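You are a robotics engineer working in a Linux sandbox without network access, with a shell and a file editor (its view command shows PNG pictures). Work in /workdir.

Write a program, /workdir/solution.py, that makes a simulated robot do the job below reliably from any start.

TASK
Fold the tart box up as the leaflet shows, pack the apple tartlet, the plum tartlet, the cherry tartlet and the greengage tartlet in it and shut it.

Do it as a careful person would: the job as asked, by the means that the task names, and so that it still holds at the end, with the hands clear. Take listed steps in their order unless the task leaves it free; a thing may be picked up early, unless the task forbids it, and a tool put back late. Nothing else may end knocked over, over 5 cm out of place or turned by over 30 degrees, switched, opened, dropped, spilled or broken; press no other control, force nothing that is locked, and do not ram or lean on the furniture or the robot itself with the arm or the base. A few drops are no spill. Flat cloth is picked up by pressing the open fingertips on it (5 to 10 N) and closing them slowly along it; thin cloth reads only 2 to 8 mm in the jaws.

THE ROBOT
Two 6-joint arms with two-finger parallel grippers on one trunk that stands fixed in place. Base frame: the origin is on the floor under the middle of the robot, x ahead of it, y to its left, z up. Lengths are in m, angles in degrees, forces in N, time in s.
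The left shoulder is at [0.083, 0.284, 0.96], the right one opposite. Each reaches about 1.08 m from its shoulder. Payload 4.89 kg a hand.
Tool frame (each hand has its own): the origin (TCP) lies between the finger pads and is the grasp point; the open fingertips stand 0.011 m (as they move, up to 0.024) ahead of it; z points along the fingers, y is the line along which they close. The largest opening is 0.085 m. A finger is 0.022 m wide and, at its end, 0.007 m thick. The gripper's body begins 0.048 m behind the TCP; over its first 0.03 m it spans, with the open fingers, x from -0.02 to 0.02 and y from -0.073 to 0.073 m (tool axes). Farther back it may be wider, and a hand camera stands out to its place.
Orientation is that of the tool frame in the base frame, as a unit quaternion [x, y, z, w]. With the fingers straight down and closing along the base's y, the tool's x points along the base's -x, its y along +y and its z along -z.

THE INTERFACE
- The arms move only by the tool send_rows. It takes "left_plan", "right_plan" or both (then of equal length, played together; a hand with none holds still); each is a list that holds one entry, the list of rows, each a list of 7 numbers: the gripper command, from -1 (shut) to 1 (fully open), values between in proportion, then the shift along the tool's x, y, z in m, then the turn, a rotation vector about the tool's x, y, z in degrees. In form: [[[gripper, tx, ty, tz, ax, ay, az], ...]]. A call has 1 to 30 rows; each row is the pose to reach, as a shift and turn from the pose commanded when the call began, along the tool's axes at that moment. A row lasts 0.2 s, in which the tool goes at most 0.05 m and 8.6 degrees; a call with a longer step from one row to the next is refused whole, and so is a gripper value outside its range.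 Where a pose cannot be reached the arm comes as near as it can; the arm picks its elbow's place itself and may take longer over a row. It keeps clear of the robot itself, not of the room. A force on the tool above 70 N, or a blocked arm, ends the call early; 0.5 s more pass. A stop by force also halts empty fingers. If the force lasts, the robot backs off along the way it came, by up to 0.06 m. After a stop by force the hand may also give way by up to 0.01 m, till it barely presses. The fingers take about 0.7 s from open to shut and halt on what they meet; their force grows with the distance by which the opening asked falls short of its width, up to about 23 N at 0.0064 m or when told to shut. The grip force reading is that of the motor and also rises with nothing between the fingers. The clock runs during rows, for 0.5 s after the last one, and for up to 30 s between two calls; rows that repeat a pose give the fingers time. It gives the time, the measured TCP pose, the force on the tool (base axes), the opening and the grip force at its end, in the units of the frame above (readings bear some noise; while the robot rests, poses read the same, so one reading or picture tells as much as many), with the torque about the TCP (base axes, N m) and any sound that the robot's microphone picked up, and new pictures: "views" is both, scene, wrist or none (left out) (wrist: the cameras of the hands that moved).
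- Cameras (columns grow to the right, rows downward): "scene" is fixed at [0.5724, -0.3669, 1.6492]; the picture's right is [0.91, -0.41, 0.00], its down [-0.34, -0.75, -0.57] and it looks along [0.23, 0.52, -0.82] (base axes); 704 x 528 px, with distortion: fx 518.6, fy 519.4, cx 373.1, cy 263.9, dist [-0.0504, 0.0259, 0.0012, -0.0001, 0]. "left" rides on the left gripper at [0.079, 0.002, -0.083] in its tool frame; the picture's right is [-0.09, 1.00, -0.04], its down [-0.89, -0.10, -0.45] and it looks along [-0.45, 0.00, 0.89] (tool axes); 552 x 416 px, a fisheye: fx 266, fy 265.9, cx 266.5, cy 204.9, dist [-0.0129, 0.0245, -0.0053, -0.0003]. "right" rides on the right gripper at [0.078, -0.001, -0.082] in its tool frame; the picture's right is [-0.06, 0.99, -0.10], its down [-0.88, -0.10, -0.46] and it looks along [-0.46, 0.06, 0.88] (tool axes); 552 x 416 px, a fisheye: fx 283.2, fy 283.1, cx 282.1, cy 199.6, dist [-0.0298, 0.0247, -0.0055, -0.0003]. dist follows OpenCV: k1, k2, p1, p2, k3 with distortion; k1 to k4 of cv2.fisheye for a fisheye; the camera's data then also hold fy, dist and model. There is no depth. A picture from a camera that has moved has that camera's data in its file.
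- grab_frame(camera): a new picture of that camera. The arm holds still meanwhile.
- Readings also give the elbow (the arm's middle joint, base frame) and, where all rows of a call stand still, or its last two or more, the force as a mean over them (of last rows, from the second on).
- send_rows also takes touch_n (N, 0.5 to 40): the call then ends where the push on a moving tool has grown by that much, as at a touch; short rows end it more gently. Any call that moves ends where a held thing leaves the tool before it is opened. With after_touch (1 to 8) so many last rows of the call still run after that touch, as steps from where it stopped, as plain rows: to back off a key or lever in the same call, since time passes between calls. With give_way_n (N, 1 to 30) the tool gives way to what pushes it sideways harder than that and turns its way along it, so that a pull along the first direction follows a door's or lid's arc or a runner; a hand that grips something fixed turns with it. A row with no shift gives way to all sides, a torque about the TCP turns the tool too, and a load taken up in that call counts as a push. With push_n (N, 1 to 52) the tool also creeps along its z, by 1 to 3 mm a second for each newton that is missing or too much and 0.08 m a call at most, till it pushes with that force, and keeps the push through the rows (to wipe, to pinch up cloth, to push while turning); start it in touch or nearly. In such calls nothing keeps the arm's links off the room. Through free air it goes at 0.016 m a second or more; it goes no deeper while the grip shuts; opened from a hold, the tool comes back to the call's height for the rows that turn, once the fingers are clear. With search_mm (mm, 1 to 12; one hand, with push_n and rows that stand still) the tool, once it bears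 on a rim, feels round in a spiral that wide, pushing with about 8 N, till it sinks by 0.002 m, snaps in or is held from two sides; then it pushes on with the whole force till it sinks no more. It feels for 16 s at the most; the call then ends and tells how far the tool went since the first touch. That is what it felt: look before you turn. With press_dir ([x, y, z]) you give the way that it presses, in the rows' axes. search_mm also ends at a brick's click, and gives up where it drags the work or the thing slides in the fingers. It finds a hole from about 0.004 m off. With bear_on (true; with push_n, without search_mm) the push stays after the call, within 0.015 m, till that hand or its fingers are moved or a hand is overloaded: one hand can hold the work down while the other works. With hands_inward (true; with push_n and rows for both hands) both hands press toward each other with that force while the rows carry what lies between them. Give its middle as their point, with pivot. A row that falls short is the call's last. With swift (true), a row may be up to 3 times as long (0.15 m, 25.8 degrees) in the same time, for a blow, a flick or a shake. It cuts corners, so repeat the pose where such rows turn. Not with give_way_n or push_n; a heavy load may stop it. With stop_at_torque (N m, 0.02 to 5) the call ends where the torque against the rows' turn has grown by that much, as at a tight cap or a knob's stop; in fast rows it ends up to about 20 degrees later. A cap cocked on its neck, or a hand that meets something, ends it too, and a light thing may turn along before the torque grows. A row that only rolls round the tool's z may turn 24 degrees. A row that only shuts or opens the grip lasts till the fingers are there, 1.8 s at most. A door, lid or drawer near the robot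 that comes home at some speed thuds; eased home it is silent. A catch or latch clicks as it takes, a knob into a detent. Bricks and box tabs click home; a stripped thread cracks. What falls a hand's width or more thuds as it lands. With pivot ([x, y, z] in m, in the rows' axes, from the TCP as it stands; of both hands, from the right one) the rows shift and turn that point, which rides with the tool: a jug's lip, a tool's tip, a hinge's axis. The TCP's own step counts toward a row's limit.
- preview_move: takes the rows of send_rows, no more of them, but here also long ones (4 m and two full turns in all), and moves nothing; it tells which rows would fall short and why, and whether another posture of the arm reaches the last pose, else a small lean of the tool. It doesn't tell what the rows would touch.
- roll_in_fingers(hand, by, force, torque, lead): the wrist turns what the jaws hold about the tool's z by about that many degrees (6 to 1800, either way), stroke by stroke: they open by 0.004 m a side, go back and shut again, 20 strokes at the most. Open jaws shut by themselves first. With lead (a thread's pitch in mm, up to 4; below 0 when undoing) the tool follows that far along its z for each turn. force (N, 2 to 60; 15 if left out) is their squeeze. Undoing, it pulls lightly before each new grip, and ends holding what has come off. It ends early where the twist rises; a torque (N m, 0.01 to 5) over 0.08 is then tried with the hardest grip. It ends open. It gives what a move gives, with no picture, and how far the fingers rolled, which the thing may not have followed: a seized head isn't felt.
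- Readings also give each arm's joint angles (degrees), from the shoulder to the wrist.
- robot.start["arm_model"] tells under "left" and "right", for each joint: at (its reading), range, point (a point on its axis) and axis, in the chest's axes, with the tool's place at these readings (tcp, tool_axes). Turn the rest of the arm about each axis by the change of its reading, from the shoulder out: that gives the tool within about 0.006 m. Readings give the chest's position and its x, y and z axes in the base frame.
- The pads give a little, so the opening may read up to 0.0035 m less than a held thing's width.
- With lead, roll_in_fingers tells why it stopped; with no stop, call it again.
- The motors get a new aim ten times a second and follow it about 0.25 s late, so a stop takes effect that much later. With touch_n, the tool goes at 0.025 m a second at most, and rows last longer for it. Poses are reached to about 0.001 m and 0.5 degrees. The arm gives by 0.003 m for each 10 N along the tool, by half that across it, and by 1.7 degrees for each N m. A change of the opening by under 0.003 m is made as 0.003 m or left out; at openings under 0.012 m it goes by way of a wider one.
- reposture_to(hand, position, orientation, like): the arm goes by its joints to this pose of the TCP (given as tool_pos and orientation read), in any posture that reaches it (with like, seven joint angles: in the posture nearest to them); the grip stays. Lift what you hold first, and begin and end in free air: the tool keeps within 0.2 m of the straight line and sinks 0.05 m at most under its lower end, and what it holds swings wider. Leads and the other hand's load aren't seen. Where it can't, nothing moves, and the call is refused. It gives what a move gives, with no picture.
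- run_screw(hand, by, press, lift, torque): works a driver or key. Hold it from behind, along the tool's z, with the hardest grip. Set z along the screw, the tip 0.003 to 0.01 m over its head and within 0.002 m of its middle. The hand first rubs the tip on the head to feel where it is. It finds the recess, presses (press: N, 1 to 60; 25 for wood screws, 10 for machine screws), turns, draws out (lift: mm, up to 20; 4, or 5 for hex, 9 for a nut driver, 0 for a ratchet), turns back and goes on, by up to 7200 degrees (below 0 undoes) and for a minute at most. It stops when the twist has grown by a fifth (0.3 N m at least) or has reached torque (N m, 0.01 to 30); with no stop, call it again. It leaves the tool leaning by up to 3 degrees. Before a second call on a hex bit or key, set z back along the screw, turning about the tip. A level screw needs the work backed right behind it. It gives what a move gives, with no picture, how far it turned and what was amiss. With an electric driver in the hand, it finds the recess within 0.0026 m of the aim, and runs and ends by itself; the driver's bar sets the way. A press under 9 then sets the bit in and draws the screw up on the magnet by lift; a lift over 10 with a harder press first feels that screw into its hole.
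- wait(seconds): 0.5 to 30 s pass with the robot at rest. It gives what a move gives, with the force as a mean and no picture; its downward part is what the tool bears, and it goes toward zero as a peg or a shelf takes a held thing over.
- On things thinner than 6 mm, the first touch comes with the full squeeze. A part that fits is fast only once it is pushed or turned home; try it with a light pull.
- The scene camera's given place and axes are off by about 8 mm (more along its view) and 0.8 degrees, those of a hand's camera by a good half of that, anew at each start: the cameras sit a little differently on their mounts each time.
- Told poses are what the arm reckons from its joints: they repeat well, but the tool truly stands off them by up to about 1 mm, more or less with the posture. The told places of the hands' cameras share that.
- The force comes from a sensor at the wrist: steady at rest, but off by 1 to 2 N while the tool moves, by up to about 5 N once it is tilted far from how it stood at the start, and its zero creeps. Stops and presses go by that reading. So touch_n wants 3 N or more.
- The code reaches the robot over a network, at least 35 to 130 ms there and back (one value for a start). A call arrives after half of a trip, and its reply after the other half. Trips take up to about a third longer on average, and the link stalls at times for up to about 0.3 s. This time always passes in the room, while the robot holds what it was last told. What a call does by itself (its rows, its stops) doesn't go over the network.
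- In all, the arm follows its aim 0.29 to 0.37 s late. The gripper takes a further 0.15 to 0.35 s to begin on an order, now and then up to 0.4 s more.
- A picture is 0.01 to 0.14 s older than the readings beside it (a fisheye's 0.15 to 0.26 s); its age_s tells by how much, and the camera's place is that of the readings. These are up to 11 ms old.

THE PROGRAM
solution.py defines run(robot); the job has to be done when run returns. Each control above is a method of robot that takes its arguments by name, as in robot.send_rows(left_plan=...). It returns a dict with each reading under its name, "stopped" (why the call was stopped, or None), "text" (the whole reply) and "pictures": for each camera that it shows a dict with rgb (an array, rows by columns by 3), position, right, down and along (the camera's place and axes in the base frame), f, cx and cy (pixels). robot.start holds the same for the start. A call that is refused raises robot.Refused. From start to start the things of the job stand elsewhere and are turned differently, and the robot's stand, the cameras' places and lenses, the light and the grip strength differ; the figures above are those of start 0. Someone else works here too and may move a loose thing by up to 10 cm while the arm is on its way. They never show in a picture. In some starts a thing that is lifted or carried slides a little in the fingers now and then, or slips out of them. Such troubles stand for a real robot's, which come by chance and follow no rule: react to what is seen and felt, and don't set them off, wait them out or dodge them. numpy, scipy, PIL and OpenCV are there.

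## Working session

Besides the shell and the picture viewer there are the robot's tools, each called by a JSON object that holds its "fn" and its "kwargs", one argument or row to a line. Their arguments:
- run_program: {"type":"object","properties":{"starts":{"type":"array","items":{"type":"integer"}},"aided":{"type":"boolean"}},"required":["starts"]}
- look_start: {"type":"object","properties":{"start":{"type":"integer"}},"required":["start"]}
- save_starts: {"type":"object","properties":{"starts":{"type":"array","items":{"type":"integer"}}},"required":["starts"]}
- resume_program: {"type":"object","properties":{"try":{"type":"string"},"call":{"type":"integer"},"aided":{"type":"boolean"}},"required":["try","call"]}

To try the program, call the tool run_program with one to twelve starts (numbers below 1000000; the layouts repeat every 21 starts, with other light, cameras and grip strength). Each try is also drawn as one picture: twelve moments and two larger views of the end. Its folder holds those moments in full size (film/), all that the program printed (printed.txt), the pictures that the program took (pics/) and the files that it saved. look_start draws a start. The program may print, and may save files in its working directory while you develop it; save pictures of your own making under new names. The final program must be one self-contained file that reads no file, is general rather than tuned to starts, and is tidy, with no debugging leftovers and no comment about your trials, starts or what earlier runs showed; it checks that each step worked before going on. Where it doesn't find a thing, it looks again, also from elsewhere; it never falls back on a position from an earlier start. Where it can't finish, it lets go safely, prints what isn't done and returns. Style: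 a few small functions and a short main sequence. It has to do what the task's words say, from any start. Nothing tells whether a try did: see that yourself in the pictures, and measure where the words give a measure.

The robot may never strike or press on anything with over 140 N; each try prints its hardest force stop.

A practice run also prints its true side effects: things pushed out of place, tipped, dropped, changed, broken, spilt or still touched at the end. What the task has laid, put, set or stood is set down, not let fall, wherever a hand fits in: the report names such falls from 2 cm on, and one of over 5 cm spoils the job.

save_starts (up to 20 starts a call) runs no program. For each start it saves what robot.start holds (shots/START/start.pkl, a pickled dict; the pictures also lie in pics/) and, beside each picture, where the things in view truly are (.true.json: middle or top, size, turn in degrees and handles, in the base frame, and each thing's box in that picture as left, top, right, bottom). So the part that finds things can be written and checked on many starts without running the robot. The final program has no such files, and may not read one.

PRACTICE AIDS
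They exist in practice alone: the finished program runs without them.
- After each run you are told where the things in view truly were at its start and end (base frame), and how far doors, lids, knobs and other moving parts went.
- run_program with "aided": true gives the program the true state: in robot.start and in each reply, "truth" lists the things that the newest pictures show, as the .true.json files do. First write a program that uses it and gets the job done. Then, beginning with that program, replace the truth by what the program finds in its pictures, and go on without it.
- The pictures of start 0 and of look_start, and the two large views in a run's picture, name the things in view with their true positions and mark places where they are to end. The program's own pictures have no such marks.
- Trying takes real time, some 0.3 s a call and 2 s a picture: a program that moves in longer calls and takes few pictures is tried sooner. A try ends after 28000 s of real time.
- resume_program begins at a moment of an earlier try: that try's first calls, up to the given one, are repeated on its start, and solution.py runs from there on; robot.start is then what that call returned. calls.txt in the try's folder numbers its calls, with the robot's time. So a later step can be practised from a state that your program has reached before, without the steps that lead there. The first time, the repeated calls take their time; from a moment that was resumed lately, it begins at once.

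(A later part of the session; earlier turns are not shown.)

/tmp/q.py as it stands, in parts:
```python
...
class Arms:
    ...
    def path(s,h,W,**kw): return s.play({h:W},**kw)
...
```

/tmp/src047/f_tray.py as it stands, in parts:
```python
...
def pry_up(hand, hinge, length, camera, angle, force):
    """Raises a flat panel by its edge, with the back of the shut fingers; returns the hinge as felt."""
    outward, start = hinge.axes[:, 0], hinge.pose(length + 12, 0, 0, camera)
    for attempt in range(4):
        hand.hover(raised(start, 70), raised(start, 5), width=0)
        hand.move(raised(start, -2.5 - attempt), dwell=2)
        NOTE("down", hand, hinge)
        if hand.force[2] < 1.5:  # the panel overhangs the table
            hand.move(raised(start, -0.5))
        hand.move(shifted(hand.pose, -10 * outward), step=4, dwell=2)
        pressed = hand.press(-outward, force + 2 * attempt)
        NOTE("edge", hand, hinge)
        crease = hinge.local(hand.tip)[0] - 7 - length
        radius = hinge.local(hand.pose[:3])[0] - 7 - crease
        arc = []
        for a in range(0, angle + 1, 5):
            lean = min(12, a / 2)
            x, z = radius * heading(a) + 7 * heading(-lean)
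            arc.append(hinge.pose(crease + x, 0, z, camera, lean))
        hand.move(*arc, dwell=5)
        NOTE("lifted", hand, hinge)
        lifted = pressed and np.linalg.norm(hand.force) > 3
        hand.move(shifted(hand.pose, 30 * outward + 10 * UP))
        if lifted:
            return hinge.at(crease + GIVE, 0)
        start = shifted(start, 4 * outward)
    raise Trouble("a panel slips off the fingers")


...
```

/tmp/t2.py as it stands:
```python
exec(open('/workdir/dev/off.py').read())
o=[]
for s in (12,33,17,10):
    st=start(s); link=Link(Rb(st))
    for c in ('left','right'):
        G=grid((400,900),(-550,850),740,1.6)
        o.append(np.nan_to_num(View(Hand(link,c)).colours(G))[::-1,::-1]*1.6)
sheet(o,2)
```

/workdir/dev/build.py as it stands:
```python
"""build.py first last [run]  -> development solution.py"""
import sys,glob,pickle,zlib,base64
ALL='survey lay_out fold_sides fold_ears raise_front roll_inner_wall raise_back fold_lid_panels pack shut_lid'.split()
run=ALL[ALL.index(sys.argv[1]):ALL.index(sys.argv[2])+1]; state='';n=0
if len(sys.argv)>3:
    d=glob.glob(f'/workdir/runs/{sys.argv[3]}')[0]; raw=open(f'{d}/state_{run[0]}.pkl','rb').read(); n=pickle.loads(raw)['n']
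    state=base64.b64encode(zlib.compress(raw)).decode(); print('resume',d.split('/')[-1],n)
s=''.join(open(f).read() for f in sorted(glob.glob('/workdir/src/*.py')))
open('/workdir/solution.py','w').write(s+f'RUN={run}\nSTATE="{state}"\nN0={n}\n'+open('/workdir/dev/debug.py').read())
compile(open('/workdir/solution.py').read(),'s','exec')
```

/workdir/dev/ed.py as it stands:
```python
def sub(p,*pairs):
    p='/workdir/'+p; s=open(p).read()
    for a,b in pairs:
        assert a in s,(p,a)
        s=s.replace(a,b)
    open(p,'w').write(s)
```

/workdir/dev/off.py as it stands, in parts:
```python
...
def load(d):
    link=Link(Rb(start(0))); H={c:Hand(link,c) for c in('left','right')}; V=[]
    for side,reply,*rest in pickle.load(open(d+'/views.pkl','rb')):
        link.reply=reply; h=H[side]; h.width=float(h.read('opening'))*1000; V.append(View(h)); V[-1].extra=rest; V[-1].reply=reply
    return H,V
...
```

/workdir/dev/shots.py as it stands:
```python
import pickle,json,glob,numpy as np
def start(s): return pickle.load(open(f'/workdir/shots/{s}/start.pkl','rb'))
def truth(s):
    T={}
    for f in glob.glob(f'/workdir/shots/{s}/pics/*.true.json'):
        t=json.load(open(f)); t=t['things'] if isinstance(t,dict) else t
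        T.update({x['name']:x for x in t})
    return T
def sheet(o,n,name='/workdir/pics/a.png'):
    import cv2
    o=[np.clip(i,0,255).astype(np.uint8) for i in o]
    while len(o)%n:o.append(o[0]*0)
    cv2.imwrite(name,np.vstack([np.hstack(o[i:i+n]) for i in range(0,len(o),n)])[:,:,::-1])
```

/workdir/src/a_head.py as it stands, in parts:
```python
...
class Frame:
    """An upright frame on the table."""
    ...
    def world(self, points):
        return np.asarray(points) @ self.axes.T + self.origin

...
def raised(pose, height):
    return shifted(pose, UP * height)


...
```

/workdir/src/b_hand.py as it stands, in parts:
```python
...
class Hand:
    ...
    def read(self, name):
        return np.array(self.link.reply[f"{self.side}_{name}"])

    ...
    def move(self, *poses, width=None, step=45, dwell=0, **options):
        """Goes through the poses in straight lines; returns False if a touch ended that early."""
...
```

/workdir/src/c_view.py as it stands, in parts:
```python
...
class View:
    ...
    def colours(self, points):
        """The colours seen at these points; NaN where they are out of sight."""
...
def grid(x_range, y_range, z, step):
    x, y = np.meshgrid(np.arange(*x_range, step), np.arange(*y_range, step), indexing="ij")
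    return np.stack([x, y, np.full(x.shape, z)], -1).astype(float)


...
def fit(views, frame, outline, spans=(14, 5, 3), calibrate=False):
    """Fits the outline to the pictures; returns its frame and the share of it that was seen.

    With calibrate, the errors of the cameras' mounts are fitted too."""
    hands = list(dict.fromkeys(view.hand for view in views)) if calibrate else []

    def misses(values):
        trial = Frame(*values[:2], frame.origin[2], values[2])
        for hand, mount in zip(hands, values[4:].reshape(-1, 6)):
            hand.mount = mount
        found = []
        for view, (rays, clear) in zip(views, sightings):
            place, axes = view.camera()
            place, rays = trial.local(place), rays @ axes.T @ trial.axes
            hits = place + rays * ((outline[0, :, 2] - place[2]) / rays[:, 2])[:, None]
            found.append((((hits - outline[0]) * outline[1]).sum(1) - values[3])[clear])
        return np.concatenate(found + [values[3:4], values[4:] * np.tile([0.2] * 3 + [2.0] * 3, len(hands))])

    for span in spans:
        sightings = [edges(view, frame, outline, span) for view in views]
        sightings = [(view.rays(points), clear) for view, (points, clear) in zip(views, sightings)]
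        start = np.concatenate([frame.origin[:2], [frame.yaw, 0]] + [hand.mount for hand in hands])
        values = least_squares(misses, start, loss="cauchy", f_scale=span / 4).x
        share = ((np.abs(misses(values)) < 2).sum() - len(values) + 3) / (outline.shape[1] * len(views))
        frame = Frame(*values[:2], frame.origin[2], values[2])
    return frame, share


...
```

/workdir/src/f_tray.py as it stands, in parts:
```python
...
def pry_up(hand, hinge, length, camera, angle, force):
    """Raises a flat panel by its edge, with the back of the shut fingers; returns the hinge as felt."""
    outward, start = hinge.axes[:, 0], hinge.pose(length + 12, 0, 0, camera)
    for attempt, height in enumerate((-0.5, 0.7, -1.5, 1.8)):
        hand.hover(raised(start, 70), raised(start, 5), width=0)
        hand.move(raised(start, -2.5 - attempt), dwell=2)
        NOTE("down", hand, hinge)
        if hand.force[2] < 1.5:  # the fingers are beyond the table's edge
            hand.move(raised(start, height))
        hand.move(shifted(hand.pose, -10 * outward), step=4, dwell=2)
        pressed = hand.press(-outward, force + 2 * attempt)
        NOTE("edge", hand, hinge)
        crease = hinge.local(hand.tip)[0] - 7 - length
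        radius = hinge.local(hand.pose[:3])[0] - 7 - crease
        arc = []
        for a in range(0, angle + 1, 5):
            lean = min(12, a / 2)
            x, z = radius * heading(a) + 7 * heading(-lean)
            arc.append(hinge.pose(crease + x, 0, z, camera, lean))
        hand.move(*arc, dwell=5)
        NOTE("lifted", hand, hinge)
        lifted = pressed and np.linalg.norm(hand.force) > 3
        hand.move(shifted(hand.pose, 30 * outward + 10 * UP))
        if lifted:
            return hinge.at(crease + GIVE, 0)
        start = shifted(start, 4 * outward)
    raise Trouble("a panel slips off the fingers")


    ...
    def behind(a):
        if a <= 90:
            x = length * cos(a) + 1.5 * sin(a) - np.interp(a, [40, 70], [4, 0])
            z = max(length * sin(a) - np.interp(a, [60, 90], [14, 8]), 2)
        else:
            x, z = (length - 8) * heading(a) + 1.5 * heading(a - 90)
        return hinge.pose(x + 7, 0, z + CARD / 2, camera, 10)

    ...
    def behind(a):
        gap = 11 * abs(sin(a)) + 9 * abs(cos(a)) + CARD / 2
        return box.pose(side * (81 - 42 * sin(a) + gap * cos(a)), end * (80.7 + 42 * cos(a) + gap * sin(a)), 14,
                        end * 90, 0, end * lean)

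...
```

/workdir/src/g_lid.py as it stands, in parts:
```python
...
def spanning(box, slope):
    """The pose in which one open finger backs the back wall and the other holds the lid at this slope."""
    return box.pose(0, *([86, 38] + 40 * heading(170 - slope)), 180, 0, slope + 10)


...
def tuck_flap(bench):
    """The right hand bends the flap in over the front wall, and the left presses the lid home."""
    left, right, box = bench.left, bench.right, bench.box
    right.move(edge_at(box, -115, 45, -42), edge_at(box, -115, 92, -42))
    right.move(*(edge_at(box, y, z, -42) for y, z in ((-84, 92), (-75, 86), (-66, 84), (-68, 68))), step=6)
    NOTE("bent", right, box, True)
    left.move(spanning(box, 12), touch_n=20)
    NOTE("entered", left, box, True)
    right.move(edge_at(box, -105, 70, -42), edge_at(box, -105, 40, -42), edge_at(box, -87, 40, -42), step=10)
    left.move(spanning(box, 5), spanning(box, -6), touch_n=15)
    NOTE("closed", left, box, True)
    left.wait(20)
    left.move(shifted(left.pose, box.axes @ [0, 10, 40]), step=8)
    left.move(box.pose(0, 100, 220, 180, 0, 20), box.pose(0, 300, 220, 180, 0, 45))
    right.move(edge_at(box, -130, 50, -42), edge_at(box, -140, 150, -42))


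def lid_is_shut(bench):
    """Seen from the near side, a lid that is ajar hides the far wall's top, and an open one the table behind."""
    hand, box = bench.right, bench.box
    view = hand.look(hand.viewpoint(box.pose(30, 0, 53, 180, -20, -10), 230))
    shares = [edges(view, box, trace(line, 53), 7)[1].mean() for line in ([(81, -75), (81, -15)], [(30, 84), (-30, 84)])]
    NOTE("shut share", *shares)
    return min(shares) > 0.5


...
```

```bash
cd /workdir && cat > /tmp/v.py <<'E'
exec(open('/workdir/dev/off.py').read())
H,V=load('/workdir/runs/051_start13')
o=[]
for v in V[3:5]:
    m,b,s=v.extra; v.hand.mount=m; box=Frame(*b)
    im=cv2.resize(v.picture['rgb'],None,fx=1.5,fy=1.5,interpolation=cv2.INTER_CUBIC)
    c=np.nan_to_num(v.colours(box.world(grid((-104,104),(-104,104),54,1/3)))).astype(np.uint8)[::-1,::-1]
    o.append(np.hstack([im,c[:624,:624]]))
cv2.imwrite('/workdir/pics/a.png',np.vstack(o)[...,::-1])
E
python /tmp/v.py
```

```text
(no output)
```

View /workdir/pics/a.png

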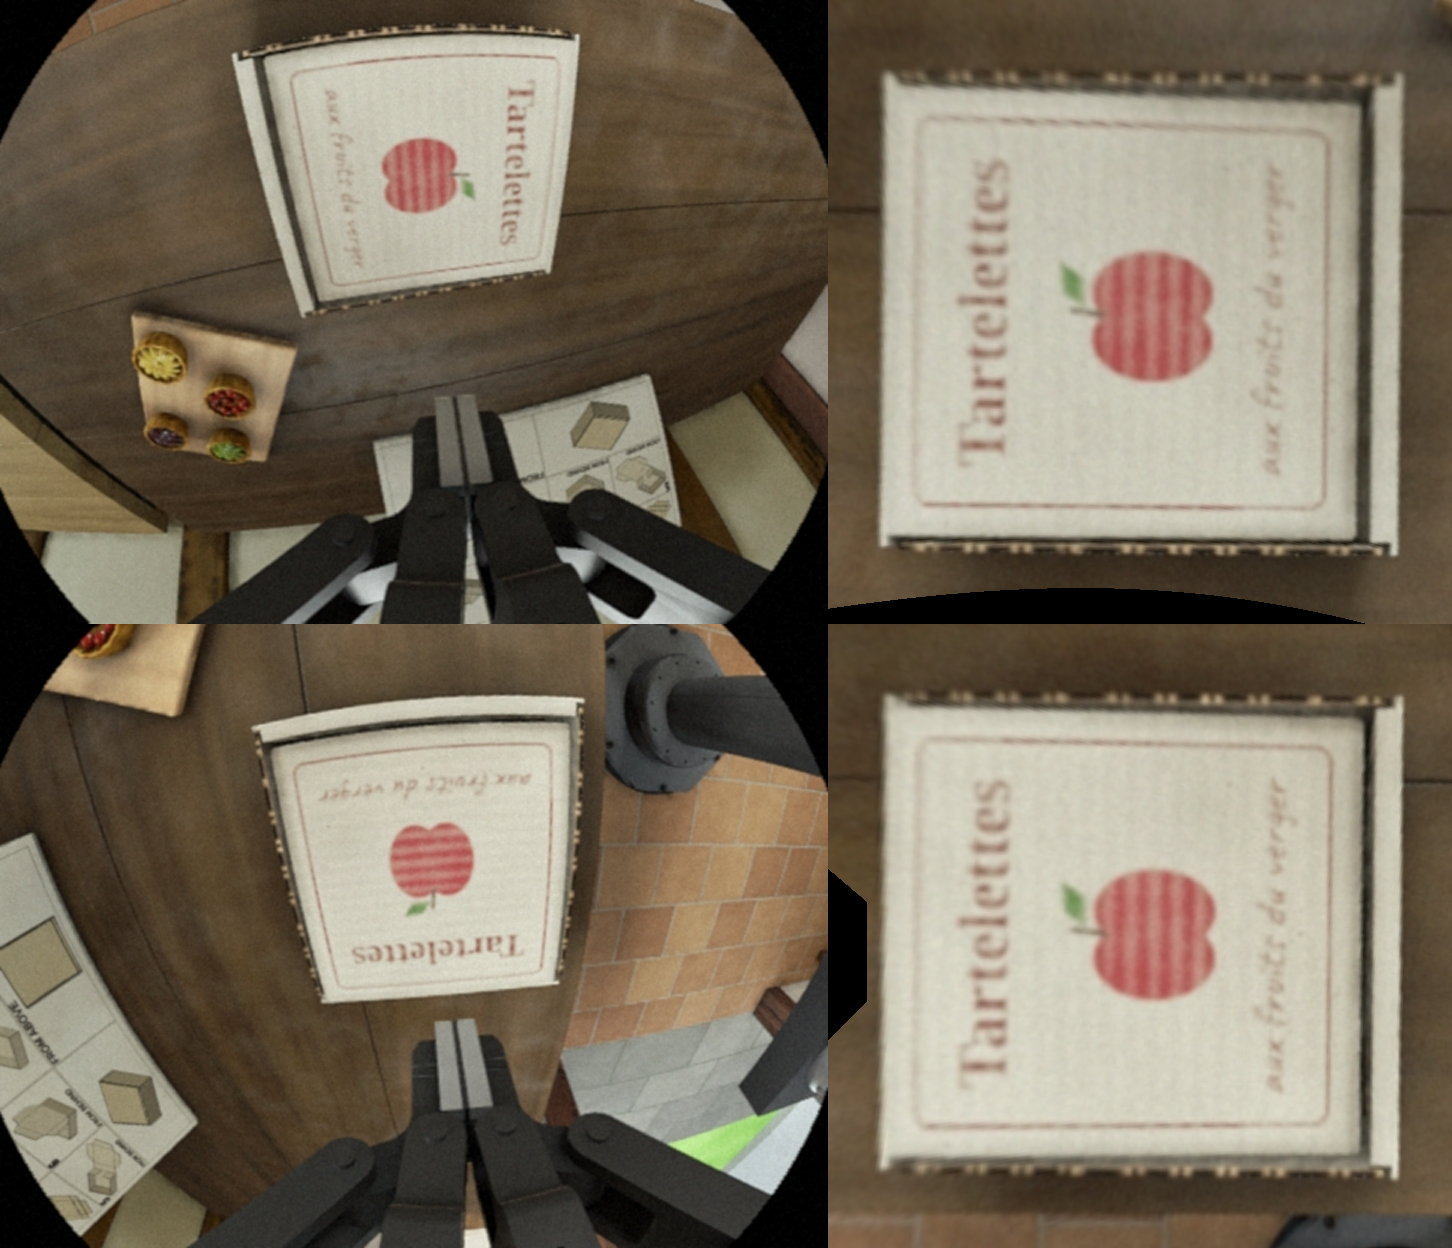

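```bash
cd /workdir && cat > /tmp/e.py <<'E'
import sys; sys.path.insert(0,'/workdir/dev')
from ed import sub
sub('/workdir/src/g_lid.py',
 ('spanning(box, 5), spanning(box, -6), touch_n=15','spanning(box, 5), spanning(box, -2), touch_n=15'),
 ('''"""Seen from the near side, a lid that is ajar hides the far wall's top, and an open one the table behind."""''','''"""Whether the lid's far and back edges, seen aslant, lie level with the rim."""'''),
 ('[(81, -75), (81, -15)]','[(76, -70), (76, -10)]'))
sub('/workdir/src/f_tray.py',
 ('for attempt, height in enumerate((-0.5, 0.7, -1.5, 1.8)):','for attempt in range(4):'),
 ('hand.move(raised(start, height))','hand.move(raised(start, -0.5))'))
sub('/workdir/src/c_view.py',
 ('''        return np.concatenate(found + [values[3:4], values[4:] * np.tile([0.2] * 3 + [2.0] * 3, len(hands))])
''','''        priors = [(values - start)[:3] / 50, values[3:4], values[4:] * np.tile([0.2] * 3 + [2.0] * 3, len(hands))]
        return np.concatenate(found + priors)
'''),
 ('''        share = ((np.abs(misses(values)) < 2).sum() - len(values) + 3) / (outline.shape[1] * len(views))
''','''        share = (np.abs(misses(values)[:-len(values)]) < 2).sum() / (outline.shape[1] * len(views))
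'''))
E
python /tmp/e.py && python dev/t2.py "[0]" 2>&1 | tail -25 && python dev/build.py survey shut_lid
```

```text
Traceback (most recent call last):
  File "/tmp/e.py", line 3, in <module>
    sub('/workdir/src/g_lid.py',
    ~~~^^^^^^^^^^^^^^^^^^^^^^^^^
  File "/workdir/dev/ed.py", line 2, in sub
    p='/workdir/'+p; s=open(p).read()
                       ~~~~^^^
FileNotFoundError: [Errno 2] No such file or directory: '/workdir//workdir/src/g_lid.py'
```

```bash
cd /workdir && sed -i "s#sub('/workdir/#sub('#" /tmp/e.py && python /tmp/e.py && python dev/t2.py "[0]" 2>&1 | cut -c1-160 | tail -25 && python dev/build.py survey shut_lid
```

```text
0.0 [833.  426.3] -179: llll risk 3 clear 72 end [714. 200.] 2 margin 0
1.0 [802.1 133.5] -11: ll risk 0 clear 24 end [669. 161.] 3 margin 24
2.0 [797.6 126.1] 16: l risk 0 clear 36 end [745. 221.] -3 margin 22
3.0 [806.8 -47.5] 47: rl risk 0 clear -9 end [707. 114.] 13 margin -3
4.0 [812.5  57.1] -12: l risk 0 clear 24 end [673.  74.] -1 margin 18
5.0 [812.4 375.4] 23: ll risk 0 clear 36 end [771. 201.] -3 margin -2
6.0 [814.  110.8] -0: ll risk 0 clear 45 end [771. 173.] 2 margin 1
7.0 [758.8 133.4] 30: l risk 0 clear 99 end [668.  85.] 5 margin 16
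8.0 [815.6  87.4] 34: ll risk 6 clear 9 end [714.  69.] -3 margin 18
9.0 [763.2 236.5] -26: l risk 0 clear 99 end [719. 247.] 1 margin 23
10.0 [747.6 243. ] 16: l risk 0 clear 15 end [678. 243.] 7 margin 10
11.0 [792.1 225.4] 173: lrll risk 0 clear 18 end [667. 150.] 5 margin 14
12.0 [726.8 116.4] -9: l risk 0 clear 99 end [698. 128.] -7 margin 21
13.0 [809.1 496.7] -176: llll risk 0 clear 42 end [651. 309.] 3 margin 24
14.0 [769.  196.8] -35: l risk 0 clear 63 end [736. 235.] -6 margin 21
16.0 [773.  357.6] 46: l risk 0 clear 87 end [664. 273.] 11 margin 3
19.0 [742.3 280.9] 17: l risk 0 clear 99 end [666. 273.] 1 margin 20
```

{"fn": "run_program", "kwargs": {
  "starts": [3,6,8,11,16,15,17,18,20,1,2,5],
  "aided": true
}}

```text
start 3: the program ran to its end; ended at 389 s after 158 calls; force stops 1, the hardest at 79 N; side effects: tart box front is still touched; tart box inner is still touched; picture: runs/052_start3/film.png
truly, at the start (base frame, m): tart box middle [0.806, -0.045, 0.743], turned 47.0 degrees; apple tartlet middle [0.753, -0.342, 0.765], turned -92.0 degrees; tart box inside top [0.805, -0.044, 0.745], turned 47.0 degrees; plum tartlet middle [0.718, -0.234, 0.765], turned 122.0 degrees; cherry tartlet middle [0.643, -0.266, 0.765], turned -14.0 degrees; greengage tartlet middle [0.664, -0.351, 0.765], turned 101.0 degrees; tart box left lid wing middle [0.583, 0.036, 0.743], turned to 0.0 degrees (shut 90.0, open 0.0); tart box left back ear middle [0.655, -0.046, 0.743], turned to 0.0 degrees (shut 90.0, open 0.0); tart box lid middle [0.65, 0.102, 0.743], turned to -0.0 degrees (shut 90.0, open 0.0); tart box lid flap middle [0.578, 0.171, 0.743], turned to -0.0 degrees (shut 90.0, open 0.0); pastry board middle [0.705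, -0.286, 0.748], turned -166.0 degrees; tart box back wall middle [0.726, 0.031, 0.743], turned to -0.0 degrees (shut 90.0, open 0.0); tart box left side middle [0.734, -0.121, 0.743], turned to -0.0 degrees (shut 90.0, open 0.0); tart box right lid wing middle [0.712, 0.173, 0.743], turned to 0.0 degrees (shut 90.0, open 0.0); tart box right back ear middle [0.798, 0.106, 0.743], turned to 0.0 degrees (shut 90.0, open 0.0); tart box right side middle [0.878, 0.031, 0.743], turned to -0.0 degrees (shut 90.0, open 0.0)
truly, at the end (base frame, m): tart box middle [0.681, 0.093, 0.743], turned 20.0 degrees; apple tartlet middle [0.753, -0.342, 0.765], turned -92.0 degrees; tart box inside top [0.681, 0.095, 0.745], turned 20.0 degrees; plum tartlet middle [0.718, -0.234, 0.765], turned 122.0 degrees; cherry tartlet middle [0.643, -0.266, 0.765], turned -14.0 degrees; greengage tartlet middle [0.664, -0.351, 0.765], turned 101.0 degrees; tart box wall top middle [0.709, 0.019, 0.797], turned to 15.2 degrees (shut 90.0, open 0.0); tart box front wall middle [0.71, 0.016, 0.769], turned to 93.8 degrees (shut 90.0, open 0.0); tart box inner wall middle [0.7, 0.043, 0.798], turned to 76.9 degrees (shut 90.0, open 0.0); tart box left front ear middle [0.65, 0.011, 0.773], turned to 119.5 degrees (shut 90.0, open 0.0); tart box right front ear middle [0.759, 0.053, 0.772], turned to 121.9 degrees (shut 90.0, open 0.0); tart box right side middle [0.759, 0.122, 0.769], turned to 80.6 degrees (shut 90.0, open 0.0); tart box left side middle [0.603, 0.065, 0.769], turned to 80.5 degrees (shut 90.0, open 0.0); tart box right back ear middle [0.704, 0.19, 0.773], turned to 85.2 degrees (shut 90.0, open 0.0); tart box left back ear middle [0.601, 0.153, 0.773], turned to 83.3 degrees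 (shut 90.0, open 0.0); tart box back wall middle [0.643, 0.196, 0.743], turned to 0.0 degrees (shut 90.0, open 0.0)
truly, parts that move: tart box left lid wing turns from 90 (shut) to 0 (open) degrees: 0 at the start, 0 to 0 on the way, -0 at the end; tart box left back ear turns from 90 (shut) to 0 (open) degrees: 0 at the start, 0 to 143.1 on the way, 83.3 at the end; tart box lid turns from 90 (shut) to 0 (open) degrees: -0 at the start, -0.8 to -0 on the way, -0.1 at the end; tart box lid flap turns from 90 (shut) to 0 (open) degrees: -0 at the start, -0 to -0 on the way, 0 at the end; tart box back wall turns from 90 (shut) to 0 (open) degrees: -0 at the start, -0.1 to 3.9 on the way, 0 at the end; tart box left side turns from 90 (shut) to 0 (open) degrees: -0 at the start, -0.1 to 128.1 on the way, 80.5 at the end; tart box right lid wing turns from 90 (shut) to 0 (open) degrees: 0 at the start, 0 to 0.1 on the way, 0 at the end; tart box right back ear turns from 90 (shut) to 0 (open) degrees: 0 at the start, -0.2 to 146 on the way, 85.2 at the end

start 6: the program ran to its end; ended at 409 s after 157 calls; force stops 1, the hardest at 76 N; side effects: tart box inner is still touched; picture: runs/052_start6/film.png
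truly, at the start (base frame, m): tart box middle [0.814, 0.111, 0.737], turned 0.0 degrees; apple tartlet middle [0.748, -0.185, 0.758], turned 106.0 degrees; tart box inside top [0.814, 0.113, 0.739], turned 0.0 degrees; plum tartlet middle [0.852, -0.193, 0.758], turned -134.0 degrees; cherry tartlet middle [0.84, -0.28, 0.758], turned 82.0 degrees; greengage tartlet middle [0.753, -0.28, 0.758], turned -70.0 degrees; tart box left side middle [0.709, 0.111, 0.737], turned to -0.0 degrees (shut 90.0, open 0.0); tart box left back ear middle [0.71, 0.221, 0.737], turned to 0.0 degrees (shut 90.0, open 0.0); tart box left front ear middle [0.708, 0.001, 0.737], turned to -0.0 degrees (shut 90.0, open 0.0); pastry board middle [0.805, -0.246, 0.741], turned 6.0 degrees; tart box left lid wing middle [0.721, 0.329, 0.737], turned to 0.0 degrees (shut 90.0, open 0.0); tart box back wall middle [0.814, 0.221, 0.737], turned to -0.0 degrees (shut 90.0, open 0.0); tart box front wall middle [0.813, 0.001, 0.737], turned to -0.0 degrees (shut 90.0, open 0.0); tart box wall top middle [0.813, -0.028, 0.737], turned to -0.0 degrees (shut 90.0, open 0.0); tart box inner wall middle [0.813, -0.056, 0.737], turned to -0.0 degrees (shut 90.0, open 0.0); tart box lid middle [0.815, 0.325, 0.737], turned to 0.0 degrees (shut 90.0, open 0.0)
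truly, at the end (base frame, m): tart box middle [0.767, 0.195, 0.737], turned 1.0 degrees; apple tartlet middle [0.748, -0.185, 0.758], turned 106.0 degrees; tart box inside top [0.767, 0.197, 0.739], turned 1.0 degrees; cherry tartlet middle [0.84, -0.28, 0.758], turned 82.0 degrees; greengage tartlet middle [0.753, -0.28, 0.758], turned -70.0 degrees; tart box wall top middle [0.768, 0.114, 0.791], turned to 13.1 degrees (shut 90.0, open 0.0); tart box inner wall middle [0.768, 0.14, 0.791], turned to 83.5 degrees (shut 90.0, open 0.0); tart box front wall middle [0.768, 0.112, 0.763], turned to 92.5 degrees (shut 90.0, open 0.0); tart box left front ear middle [0.713, 0.123, 0.766], turned to 108.1 degrees (shut 90.0, open 0.0); tart box right side middle [0.85, 0.197, 0.762], turned to 81.6 degrees (shut 90.0, open 0.0); tart box left side middle [0.685, 0.194, 0.762], turned to 81.6 degrees (shut 90.0, open 0.0); tart box right back ear middle [0.821, 0.279, 0.766], turned to 84.8 degrees (shut 90.0, open 0.0); tart box left back ear middle [0.711, 0.278, 0.766], turned to 84.6 degrees (shut 90.0, open 0.0); tart box back wall middle [0.766, 0.305, 0.737], turned to 0.0 degrees (shut 90.0, open 0.0); tart box lid middle [0.764, 0.41, 0.737], turned to -0.0 degrees (shut 90.0, open 0.0); tart box right lid wing middle [0.858, 0.414, 0.737], turned to 0.0 degrees (shut 90.0, open 0.0)
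truly, parts that move: tart box left side turns from 90 (shut) to 0 (open) degrees: -0 at the start, -0 to 135 on the way, 81.6 at the end; tart box left back ear turns from 90 (shut) to 0 (open) degrees: 0 at the start, -1.4 to 144.8 on the way, 84.6 at the end; tart box left front ear turns from 90 (shut) to 0 (open) degrees: -0 at the start, -1.4 to 142 on the way, 108.1 at the end; tart box left lid wing turns from 90 (shut) to 0 (open) degrees: 0 at the start, 0 to 0 on the way, 0 at the end; tart box back wall turns from 90 (shut) to 0 (open) degrees: -0 at the start, -0 to 2.2 on the way, 0 at the end; tart box front wall turns from 90 (shut) to 0 (open) degrees: -0 at the start, -0.1 to 95.4 on the way, 92.5 at the end; tart box wall top turns from 90 (shut) to 0 (open) degrees: -0 at the start, -1.5 to 16.9 on the way, 13.1 at the end; tart box inner wall turns from 90 (shut) to 0 (open) degrees: -0 at the start, -1.2 to 83.5 on the way, 83.5 at the end

start 8: the program ran to its end; ended at 821 s after 335 calls; force stops 0; side effects: none; picture: runs/052_start8/film.png
truly, at the start (base frame, m): tart box middle [0.815, 0.09, 0.734], turned 34.0 degrees; apple tartlet middle [0.9, -0.331, 0.755], turned -69.0 degrees; tart box inside top [0.814, 0.091, 0.736], turned 34.0 degrees; plum tartlet middle [0.881, -0.164, 0.755], turned -128.0 degrees; cherry tartlet middle [0.956, -0.212, 0.755], turned -158.0 degrees; greengage tartlet middle [0.835, -0.28, 0.755], turned -172.0 degrees; tart box left lid wing middle [0.616, 0.219, 0.734], turned to 0.0 degrees (shut 90.0, open 0.0); tart box left back ear middle [0.667, 0.123, 0.734], turned to 0.0 degrees (shut 90.0, open 0.0); tart box lid middle [0.696, 0.268, 0.734], turned to -0.0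 degrees (shut 90.0, open 0.0); pastry board middle [0.893, -0.247, 0.739], turned -28.0 degrees; tart box lid flap middle [0.641, 0.351, 0.734], turned to 0.0 degrees (shut 90.0, open 0.0); tart box back wall middle [0.754, 0.181, 0.734], turned to -0.0 degrees (shut 90.0, open 0.0); tart box left side middle [0.727, 0.032, 0.734], turned to 0.0 degrees (shut 90.0, open 0.0); tart box right lid wing middle [0.773, 0.323, 0.734], turned to 0.0 degrees (shut 90.0, open 0.0); tart box left front ear middle [0.789, -0.06, 0.734], turned to -0.0 degrees (shut 90.0, open 0.0); tart box right back ear middle [0.841, 0.239, 0.734], turned to 0.0 degrees (shut 90.0, open 0.0)
truly, at the end (base frame, m): tart box middle [0.752, 0.044, 0.734], turned -6.0 degrees; apple tartlet middle [0.718, 0.017, 0.746], turned -31.0 degrees; tart box inside top [0.752, 0.045, 0.736], turned -6.0 degrees; plum tartlet middle [0.787, 0.075, 0.746], turned 100.0 degrees; tart box lid middle [0.753, 0.051, 0.783], turned to 94.2 degrees (shut 90.0, open 0.0); tart box wall top middle [0.744, -0.037, 0.785], turned to 92.7 degrees (shut 90.0, open 0.0); tart box lid flap middle [0.745, -0.029, 0.759], turned to 85.5 degrees (shut 90.0, open 0.0); tart box right lid wing middle [0.828, 0.041, 0.763], turned to 88.0 degrees (shut 90.0, open 0.0); tart box inner wall middle [0.745, -0.033, 0.76], turned to 86.5 degrees (shut 90.0, open 0.0); tart box front wall middle [0.744, -0.04, 0.76], turned to 89.5 degrees (shut 90.0, open 0.0); tart box right side middle [0.831, 0.036, 0.76], turned to 89.7 degrees (shut 90.0, open 0.0); tart box left front ear middle [0.695, -0.032, 0.76], turned to 89.6 degrees (shut 90.0, open 0.0); tart box left lid wing middle [0.678, 0.055, 0.763], turned to 88.3 degrees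 (shut 90.0, open 0.0); tart box left side middle [0.673, 0.051, 0.76], turned to 89.7 degrees (shut 90.0, open 0.0); tart box right back ear middle [0.81, 0.119, 0.76], turned to 89.5 degrees (shut 90.0, open 0.0); tart box back wall middle [0.76, 0.128, 0.76], turned to 87.6 degrees (shut 90.0, open 0.0)
truly, parts that move: tart box left lid wing turns from 90 (shut) to 0 (open) degrees: 0 at the start, -0.2 to 150.8 on the way, 88.3 at the end; tart box left back ear turns from 90 (shut) to 0 (open) degrees: 0 at the start, -1.1 to 144.8 on the way, 89.5 at the end; tart box lid turns from 90 (shut) to 0 (open) degrees: -0 at the start, -0.5 to 94.4 on the way, 94.2 at the end; tart box lid flap turns from 90 (shut) to 0 (open) degrees: 0 at the start, 0 to 134.1 on the way, 85.5 at the end; tart box back wall turns from 90 (shut) to 0 (open) degrees: -0 at the start, -0.1 to 90.5 on the way, 87.6 at the end; tart box left side turns from 90 (shut) to 0 (open) degrees: 0 at the start, 0 to 134.8 on the way, 89.7 at the end; tart box right lid wing turns from 90 (shut) to 0 (open) degrees: 0 at the start, 0 to 150.3 on the way, 88 at the end; tart box left front ear turns from 90 (shut) to 0 (open) degrees: -0 at the start, -1.1 to 142.4 on the way, 89.6 at the end

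start 11: the program ran to its end; ended at 383 s after 131 calls; force stops 1, the hardest at 75 N; side effects: tart box inner is still touched; picture: runs/052_start11/film.png
truly, at the start (base frame, m): tart box middle [0.791, 0.231, 0.734], turned 173.0 degrees; apple tartlet middle [0.946, -0.165, 0.755], turned -161.0 degrees; tart box inside top [0.791, 0.229, 0.736], turned 173.0 degrees; plum tartlet middle [1.063, -0.243, 0.755], turned 142.0 degrees; cherry tartlet middle [1.013, -0.141, 0.755], turned -121.0 degrees; greengage tartlet middle [1.0, -0.286, 0.755], turned 115.0 degrees; tart box right side middle [0.687, 0.243, 0.734], turned to -0.0 degrees (shut 90.0, open 0.0); tart box right front ear middle [0.7, 0.352, 0.734], turned to -0.0 degrees (shut 90.0, open 0.0); tart box right back ear middle [0.674, 0.134, 0.734], turned to 0.0 degrees (shut 90.0, open 0.0); tart box front wall middle [0.804, 0.34, 0.734], turned to -0.0 degrees (shut 90.0, open 0.0); tart box wall top middle [0.807, 0.368, 0.734], turned to -0.0 degrees (shut 90.0, open 0.0); tart box inner wall middle [0.811, 0.397, 0.734], turned to 0.0 degrees (shut 90.0, open 0.0); tart box back wall middle [0.778, 0.122, 0.734], turned to -0.0 degrees (shut 90.0, open 0.0); tart box right lid wing middle [0.672, 0.026, 0.734], turned to 0.0 degrees (shut 90.0, open 0.0); tart box left side middle [0.895, 0.218, 0.734], turned to -0.0 degrees (shut 90.0, open 0.0); tart box left front ear middle [0.908, 0.327, 0.734], turned to -0.0 degrees (shut 90.0, open 0.0)
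truly, at the end (base frame, m): tart box middle [0.695, 0.051, 0.734], turned 5.0 degrees; apple tartlet middle [0.946, -0.165, 0.755], turned -161.0 degrees; tart box inside top [0.695, 0.052, 0.736], turned 5.0 degrees; plum tartlet middle [1.063, -0.243, 0.755], turned 142.0 degrees; cherry tartlet middle [1.013, -0.141, 0.755], turned -121.0 degrees; greengage tartlet middle [1.0, -0.286, 0.755], turned 115.0 degrees; tart box wall top middle [0.702, -0.03, 0.788], turned to 15.3 degrees (shut 90.0, open 0.0); tart box inner wall middle [0.699, -0.004, 0.788], turned to 80.3 degrees (shut 90.0, open 0.0); tart box front wall middle [0.702, -0.032, 0.76], turned to 92.8 degrees (shut 90.0, open 0.0); tart box left front ear middle [0.645, -0.023, 0.763], turned to 112.5 degrees (shut 90.0, open 0.0); tart box right side middle [0.777, 0.058, 0.76], turned to 81.8 degrees (shut 90.0, open 0.0); tart box left side middle [0.612, 0.044, 0.76], turned to 81.8 degrees (shut 90.0, open 0.0); tart box right back ear middle [0.742, 0.138, 0.763], turned to 85.5 degrees (shut 90.0, open 0.0); tart box left back ear middle [0.633, 0.129, 0.763], turned to 84.3 degrees (shut 90.0, open 0.0); tart box back wall middle [0.686, 0.16, 0.734], turned to 0.0 degrees (shut 90.0, open 0.0); tart box lid middle [0.677, 0.264, 0.734], turned to -0.0 degrees (shut 90.0, open 0.0)
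truly, parts that move: tart box right side turns from 90 (shut) to 0 (open) degrees: -0 at the start, -0 to 133.5 on the way, 81.8 at the end; tart box right front ear turns from 90 (shut) to 0 (open) degrees: -0 at the start, -0 to 144.5 on the way, 112.2 at the end; tart box right back ear turns from 90 (shut) to 0 (open) degrees: 0 at the start, 0 to 146.4 on the way, 85.5 at the end; tart box front wall turns from 90 (shut) to 0 (open) degrees: -0 at the start, -0.1 to 95.7 on the way, 92.8 at the end; tart box wall top turns from 90 (shut) to 0 (open) degrees: -0 at the start, -1.1 to 15.6 on the way, 15.3 at the end; tart box inner wall turns from 90 (shut) to 0 (open) degrees: 0 at the start, -0.6 to 80.3 on the way, 80.3 at the end; tart box back wall turns from 90 (shut) to 0 (open) degrees: -0 at the start, -1.2 to -0 on the way, 0 at the end; tart box right lid wing turns from 90 (shut) to 0 (open) degrees: 0 at the start, 0 to 0 on the way, 0 at the end

start 16: the program ran to its end; ended at 875 s after 362 calls; force stops 0; side effects: none; picture: runs/052_start16/film.png
truly, at the start (base frame, m): tart box middle [0.772, 0.359, 0.739], turned 46.0 degrees; apple tartlet middle [0.942, -0.089, 0.759], turned 175.0 degrees; tart box inside top [0.771, 0.36, 0.741], turned 46.0 degrees; plum tartlet middle [1.015, -0.03, 0.759], turned 84.0 degrees; cherry tartlet middle [0.952, 0.048, 0.759], turned 83.0 degrees; greengage tartlet middle [0.892, -0.023, 0.759], turned 96.0 degrees; tart box left lid wing middle [0.55, 0.442, 0.739], turned to 0.0 degrees (shut 90.0, open 0.0); tart box lid middle [0.617, 0.507, 0.739], turned to -0.0 degrees (shut 90.0, open 0.0); tart box back wall middle [0.693, 0.435, 0.739], turned to -0.0 degrees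 (shut 90.0, open 0.0); tart box left back ear middle [0.621, 0.359, 0.739], turned to 0.0 degrees (shut 90.0, open 0.0); tart box lid flap middle [0.545, 0.577, 0.739], turned to 0.0 degrees (shut 90.0, open 0.0); tart box right lid wing middle [0.68, 0.578, 0.739], turned to 0.0 degrees (shut 90.0, open 0.0); tart box right back ear middle [0.766, 0.51, 0.739], turned to 0.0 degrees (shut 90.0, open 0.0); tart box left side middle [0.699, 0.283, 0.739], turned to 0.0 degrees (shut 90.0, open 0.0); tart box right side middle [0.844, 0.434, 0.739], turned to -0.0 degrees (shut 90.0, open 0.0); tart box front wall middle [0.851, 0.283, 0.739], turned to -0.0 degrees (shut 90.0, open 0.0)
truly, at the end (base frame, m): tart box middle [0.733, 0.146, 0.739], turned 5.0 degrees; apple tartlet middle [0.705, 0.116, 0.751], turned -30.0 degrees; tart box inside top [0.733, 0.148, 0.741], turned 5.0 degrees; greengage tartlet middle [0.7, 0.177, 0.751], turned 131.0 degrees; tart box lid middle [0.732, 0.154, 0.792], turned to 91.2 degrees (shut 90.0, open 0.0); tart box wall top middle [0.739, 0.066, 0.79], turned to 89.6 degrees (shut 90.0, open 0.0); tart box lid flap middle [0.739, 0.074, 0.773], turned to 88.2 degrees (shut 90.0, open 0.0); tart box right lid wing middle [0.807, 0.156, 0.773], turned to 88.9 degrees (shut 90.0, open 0.0); tart box inner wall middle [0.739, 0.069, 0.765], turned to 89.6 degrees (shut 90.0, open 0.0); tart box front wall middle [0.74, 0.062, 0.765], turned to 89.4 degrees (shut 90.0, open 0.0); tart box right side middle [0.812, 0.153, 0.765], turned to 89.5 degrees (shut 90.0, open 0.0); tart box left lid wing middle [0.658, 0.144, 0.773], turned to 89.4 degrees (shut 90.0, open 0.0); tart box left front ear middle [0.69, 0.062, 0.765],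 turned to 89.6 degrees (shut 90.0, open 0.0); tart box left side middle [0.654, 0.14, 0.765], turned to 89.5 degrees (shut 90.0, open 0.0); tart box right back ear middle [0.777, 0.231, 0.765], turned to 89.4 degrees (shut 90.0, open 0.0); tart box back wall middle [0.726, 0.231, 0.765], turned to 87.4 degrees (shut 90.0, open 0.0)
truly, parts that move: tart box left lid wing turns from 90 (shut) to 0 (open) degrees: 0 at the start, -1 to 152.6 on the way, 89.4 at the end; tart box lid turns from 90 (shut) to 0 (open) degrees: -0 at the start, -0.6 to 91.9 on the way, 91.2 at the end; tart box back wall turns from 90 (shut) to 0 (open) degrees: -0 at the start, -0.1 to 90.5 on the way, 87.4 at the end; tart box left back ear turns from 90 (shut) to 0 (open) degrees: 0 at the start, -0.3 to 145.4 on the way, 89.4 at the end; tart box lid flap turns from 90 (shut) to 0 (open) degrees: 0 at the start, 0 to 133.8 on the way, 88.2 at the end; tart box right lid wing turns from 90 (shut) to 0 (open) degrees: 0 at the start, 0 to 151.9 on the way, 88.9 at the end; tart box right back ear turns from 90 (shut) to 0 (open) degrees: 0 at the start, -0.2 to 144.3 on the way, 89.4 at the end; tart box left side turns from 90 (shut) to 0 (open) degrees: 0 at the start, -0.6 to 134.3 on the way, 89.5 at the end

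start 15: the program ran to its end; ended at 770 s after 320 calls; force stops 0; side effects: none; picture: runs/052_start15/film.png
truly, at the start (base frame, m): tart box middle [0.755, 0.265, 0.749], turned -18.0 degrees; apple tartlet middle [0.757, -0.187, 0.77], turned 18.0 degrees; tart box inside top [0.755, 0.266, 0.751], turned -18.0 degrees; plum tartlet middle [0.839, -0.228, 0.77], turned 91.0 degrees; cherry tartlet middle [0.809, -0.107, 0.77], turned 94.0 degrees; greengage tartlet middle [0.888, -0.121, 0.77], turned -79.0 degrees; tart box left side middle [0.655, 0.297, 0.749], turned to -0.0 degrees (shut 90.0, open 0.0); tart box back wall middle [0.789, 0.369, 0.749], turned to -0.0 degrees (shut 90.0, open 0.0); tart box front wall middle [0.72, 0.161, 0.749], turned to -0.0 degrees (shut 90.0, open 0.0); tart box left back ear middle [0.689, 0.401, 0.749], turned to 0.0 degrees (shut 90.0, open 0.0); tart box right side middle [0.854, 0.232, 0.749], turned to -0.0 degrees (shut 90.0, open 0.0); tart box left front ear middle [0.621, 0.193, 0.749], turned to -0.0 degrees (shut 90.0, open 0.0); tart box wall top middle [0.712, 0.133, 0.749], turned to -0.0 degrees (shut 90.0, open 0.0); tart box right back ear middle [0.888, 0.336, 0.749], turned to 0.0 degrees (shut 90.0, open 0.0); tart box inner wall middle [0.703, 0.106, 0.749], turned to 0.0 degrees (shut 90.0, open 0.0); tart box right front ear middle [0.82, 0.128, 0.749], turned to -0.0 degrees (shut 90.0, open 0.0)
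truly, at the end (base frame, m): tart box middle [0.718, 0.144, 0.749], turned 5.0 degrees; tart box inside top [0.718, 0.146, 0.751], turned 5.0 degrees; greengage tartlet middle [0.751, 0.119, 0.761], turned 103.0 degrees; tart box lid middle [0.718, 0.151, 0.802], turned to 91.1 degrees (shut 90.0, open 0.0); tart box wall top middle [0.725, 0.063, 0.8], turned to 92.8 degrees (shut 90.0, open 0.0); tart box lid flap middle [0.725, 0.072, 0.783], turned to 88.4 degrees (shut 90.0, open 0.0); tart box right lid wing middle [0.793, 0.154, 0.783], turned to 88.1 degrees (shut 90.0, open 0.0); tart box inner wall middle [0.725, 0.067, 0.775], turned to 86.4 degrees (shut 90.0, open 0.0); tart box front wall middle [0.726, 0.06, 0.775], turned to 89.5 degrees (shut 90.0, open 0.0); tart box right side middle [0.797, 0.151, 0.775], turned to 89.7 degrees (shut 90.0, open 0.0); tart box left lid wing middle [0.643, 0.141, 0.783], turned to 88.6 degrees (shut 90.0, open 0.0); tart box left front ear middle [0.676, 0.059, 0.775], turned to 89.6 degrees (shut 90.0, open 0.0); tart box left side middle [0.64, 0.137, 0.775], turned to 89.5 degrees (shut 90.0, open 0.0); tart box right back ear middle [0.762, 0.229, 0.775], turned to 89.4 degrees (shut 90.0, open 0.0); tart box back wall middle [0.711, 0.229, 0.775], turned to 87.4 degrees (shut 90.0, open 0.0); tart box left back ear middle [0.661, 0.22, 0.775], turned to 89.4 degrees (shut 90.0, open 0.0)
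truly, parts that move: tart box left side turns from 90 (shut) to 0 (open) degrees: -0 at the start, -0 to 134.3 on the way, 89.5 at the end; tart box back wall turns from 90 (shut) to 0 (open) degrees: -0 at the start, -0.1 to 90.5 on the way, 87.4 at the end; tart box front wall turns from 90 (shut) to 0 (open) degrees: -0 at the start, -0.1 to 91.9 on the way, 89.5 at the end; tart box left back ear turns from 90 (shut) to 0 (open) degrees: 0 at the start, -0.3 to 145.6 on the way, 89.4 at the end; tart box right side turns from 90 (shut) to 0 (open) degrees: -0 at the start, -0 to 132.9 on the way, 89.7 at the end; tart box left front ear turns from 90 (shut) to 0 (open) degrees: -0 at the start, -0.3 to 143.1 on the way, 89.6 at the end; tart box wall top turns from 90 (shut) to 0 (open) degrees: -0 at the start, -0 to 93.9 on the way, 92.8 at the end; tart box right back ear turns from 90 (shut) to 0 (open) degrees: 0 at the start, 0 to 145 on the way, 89.4 at the end

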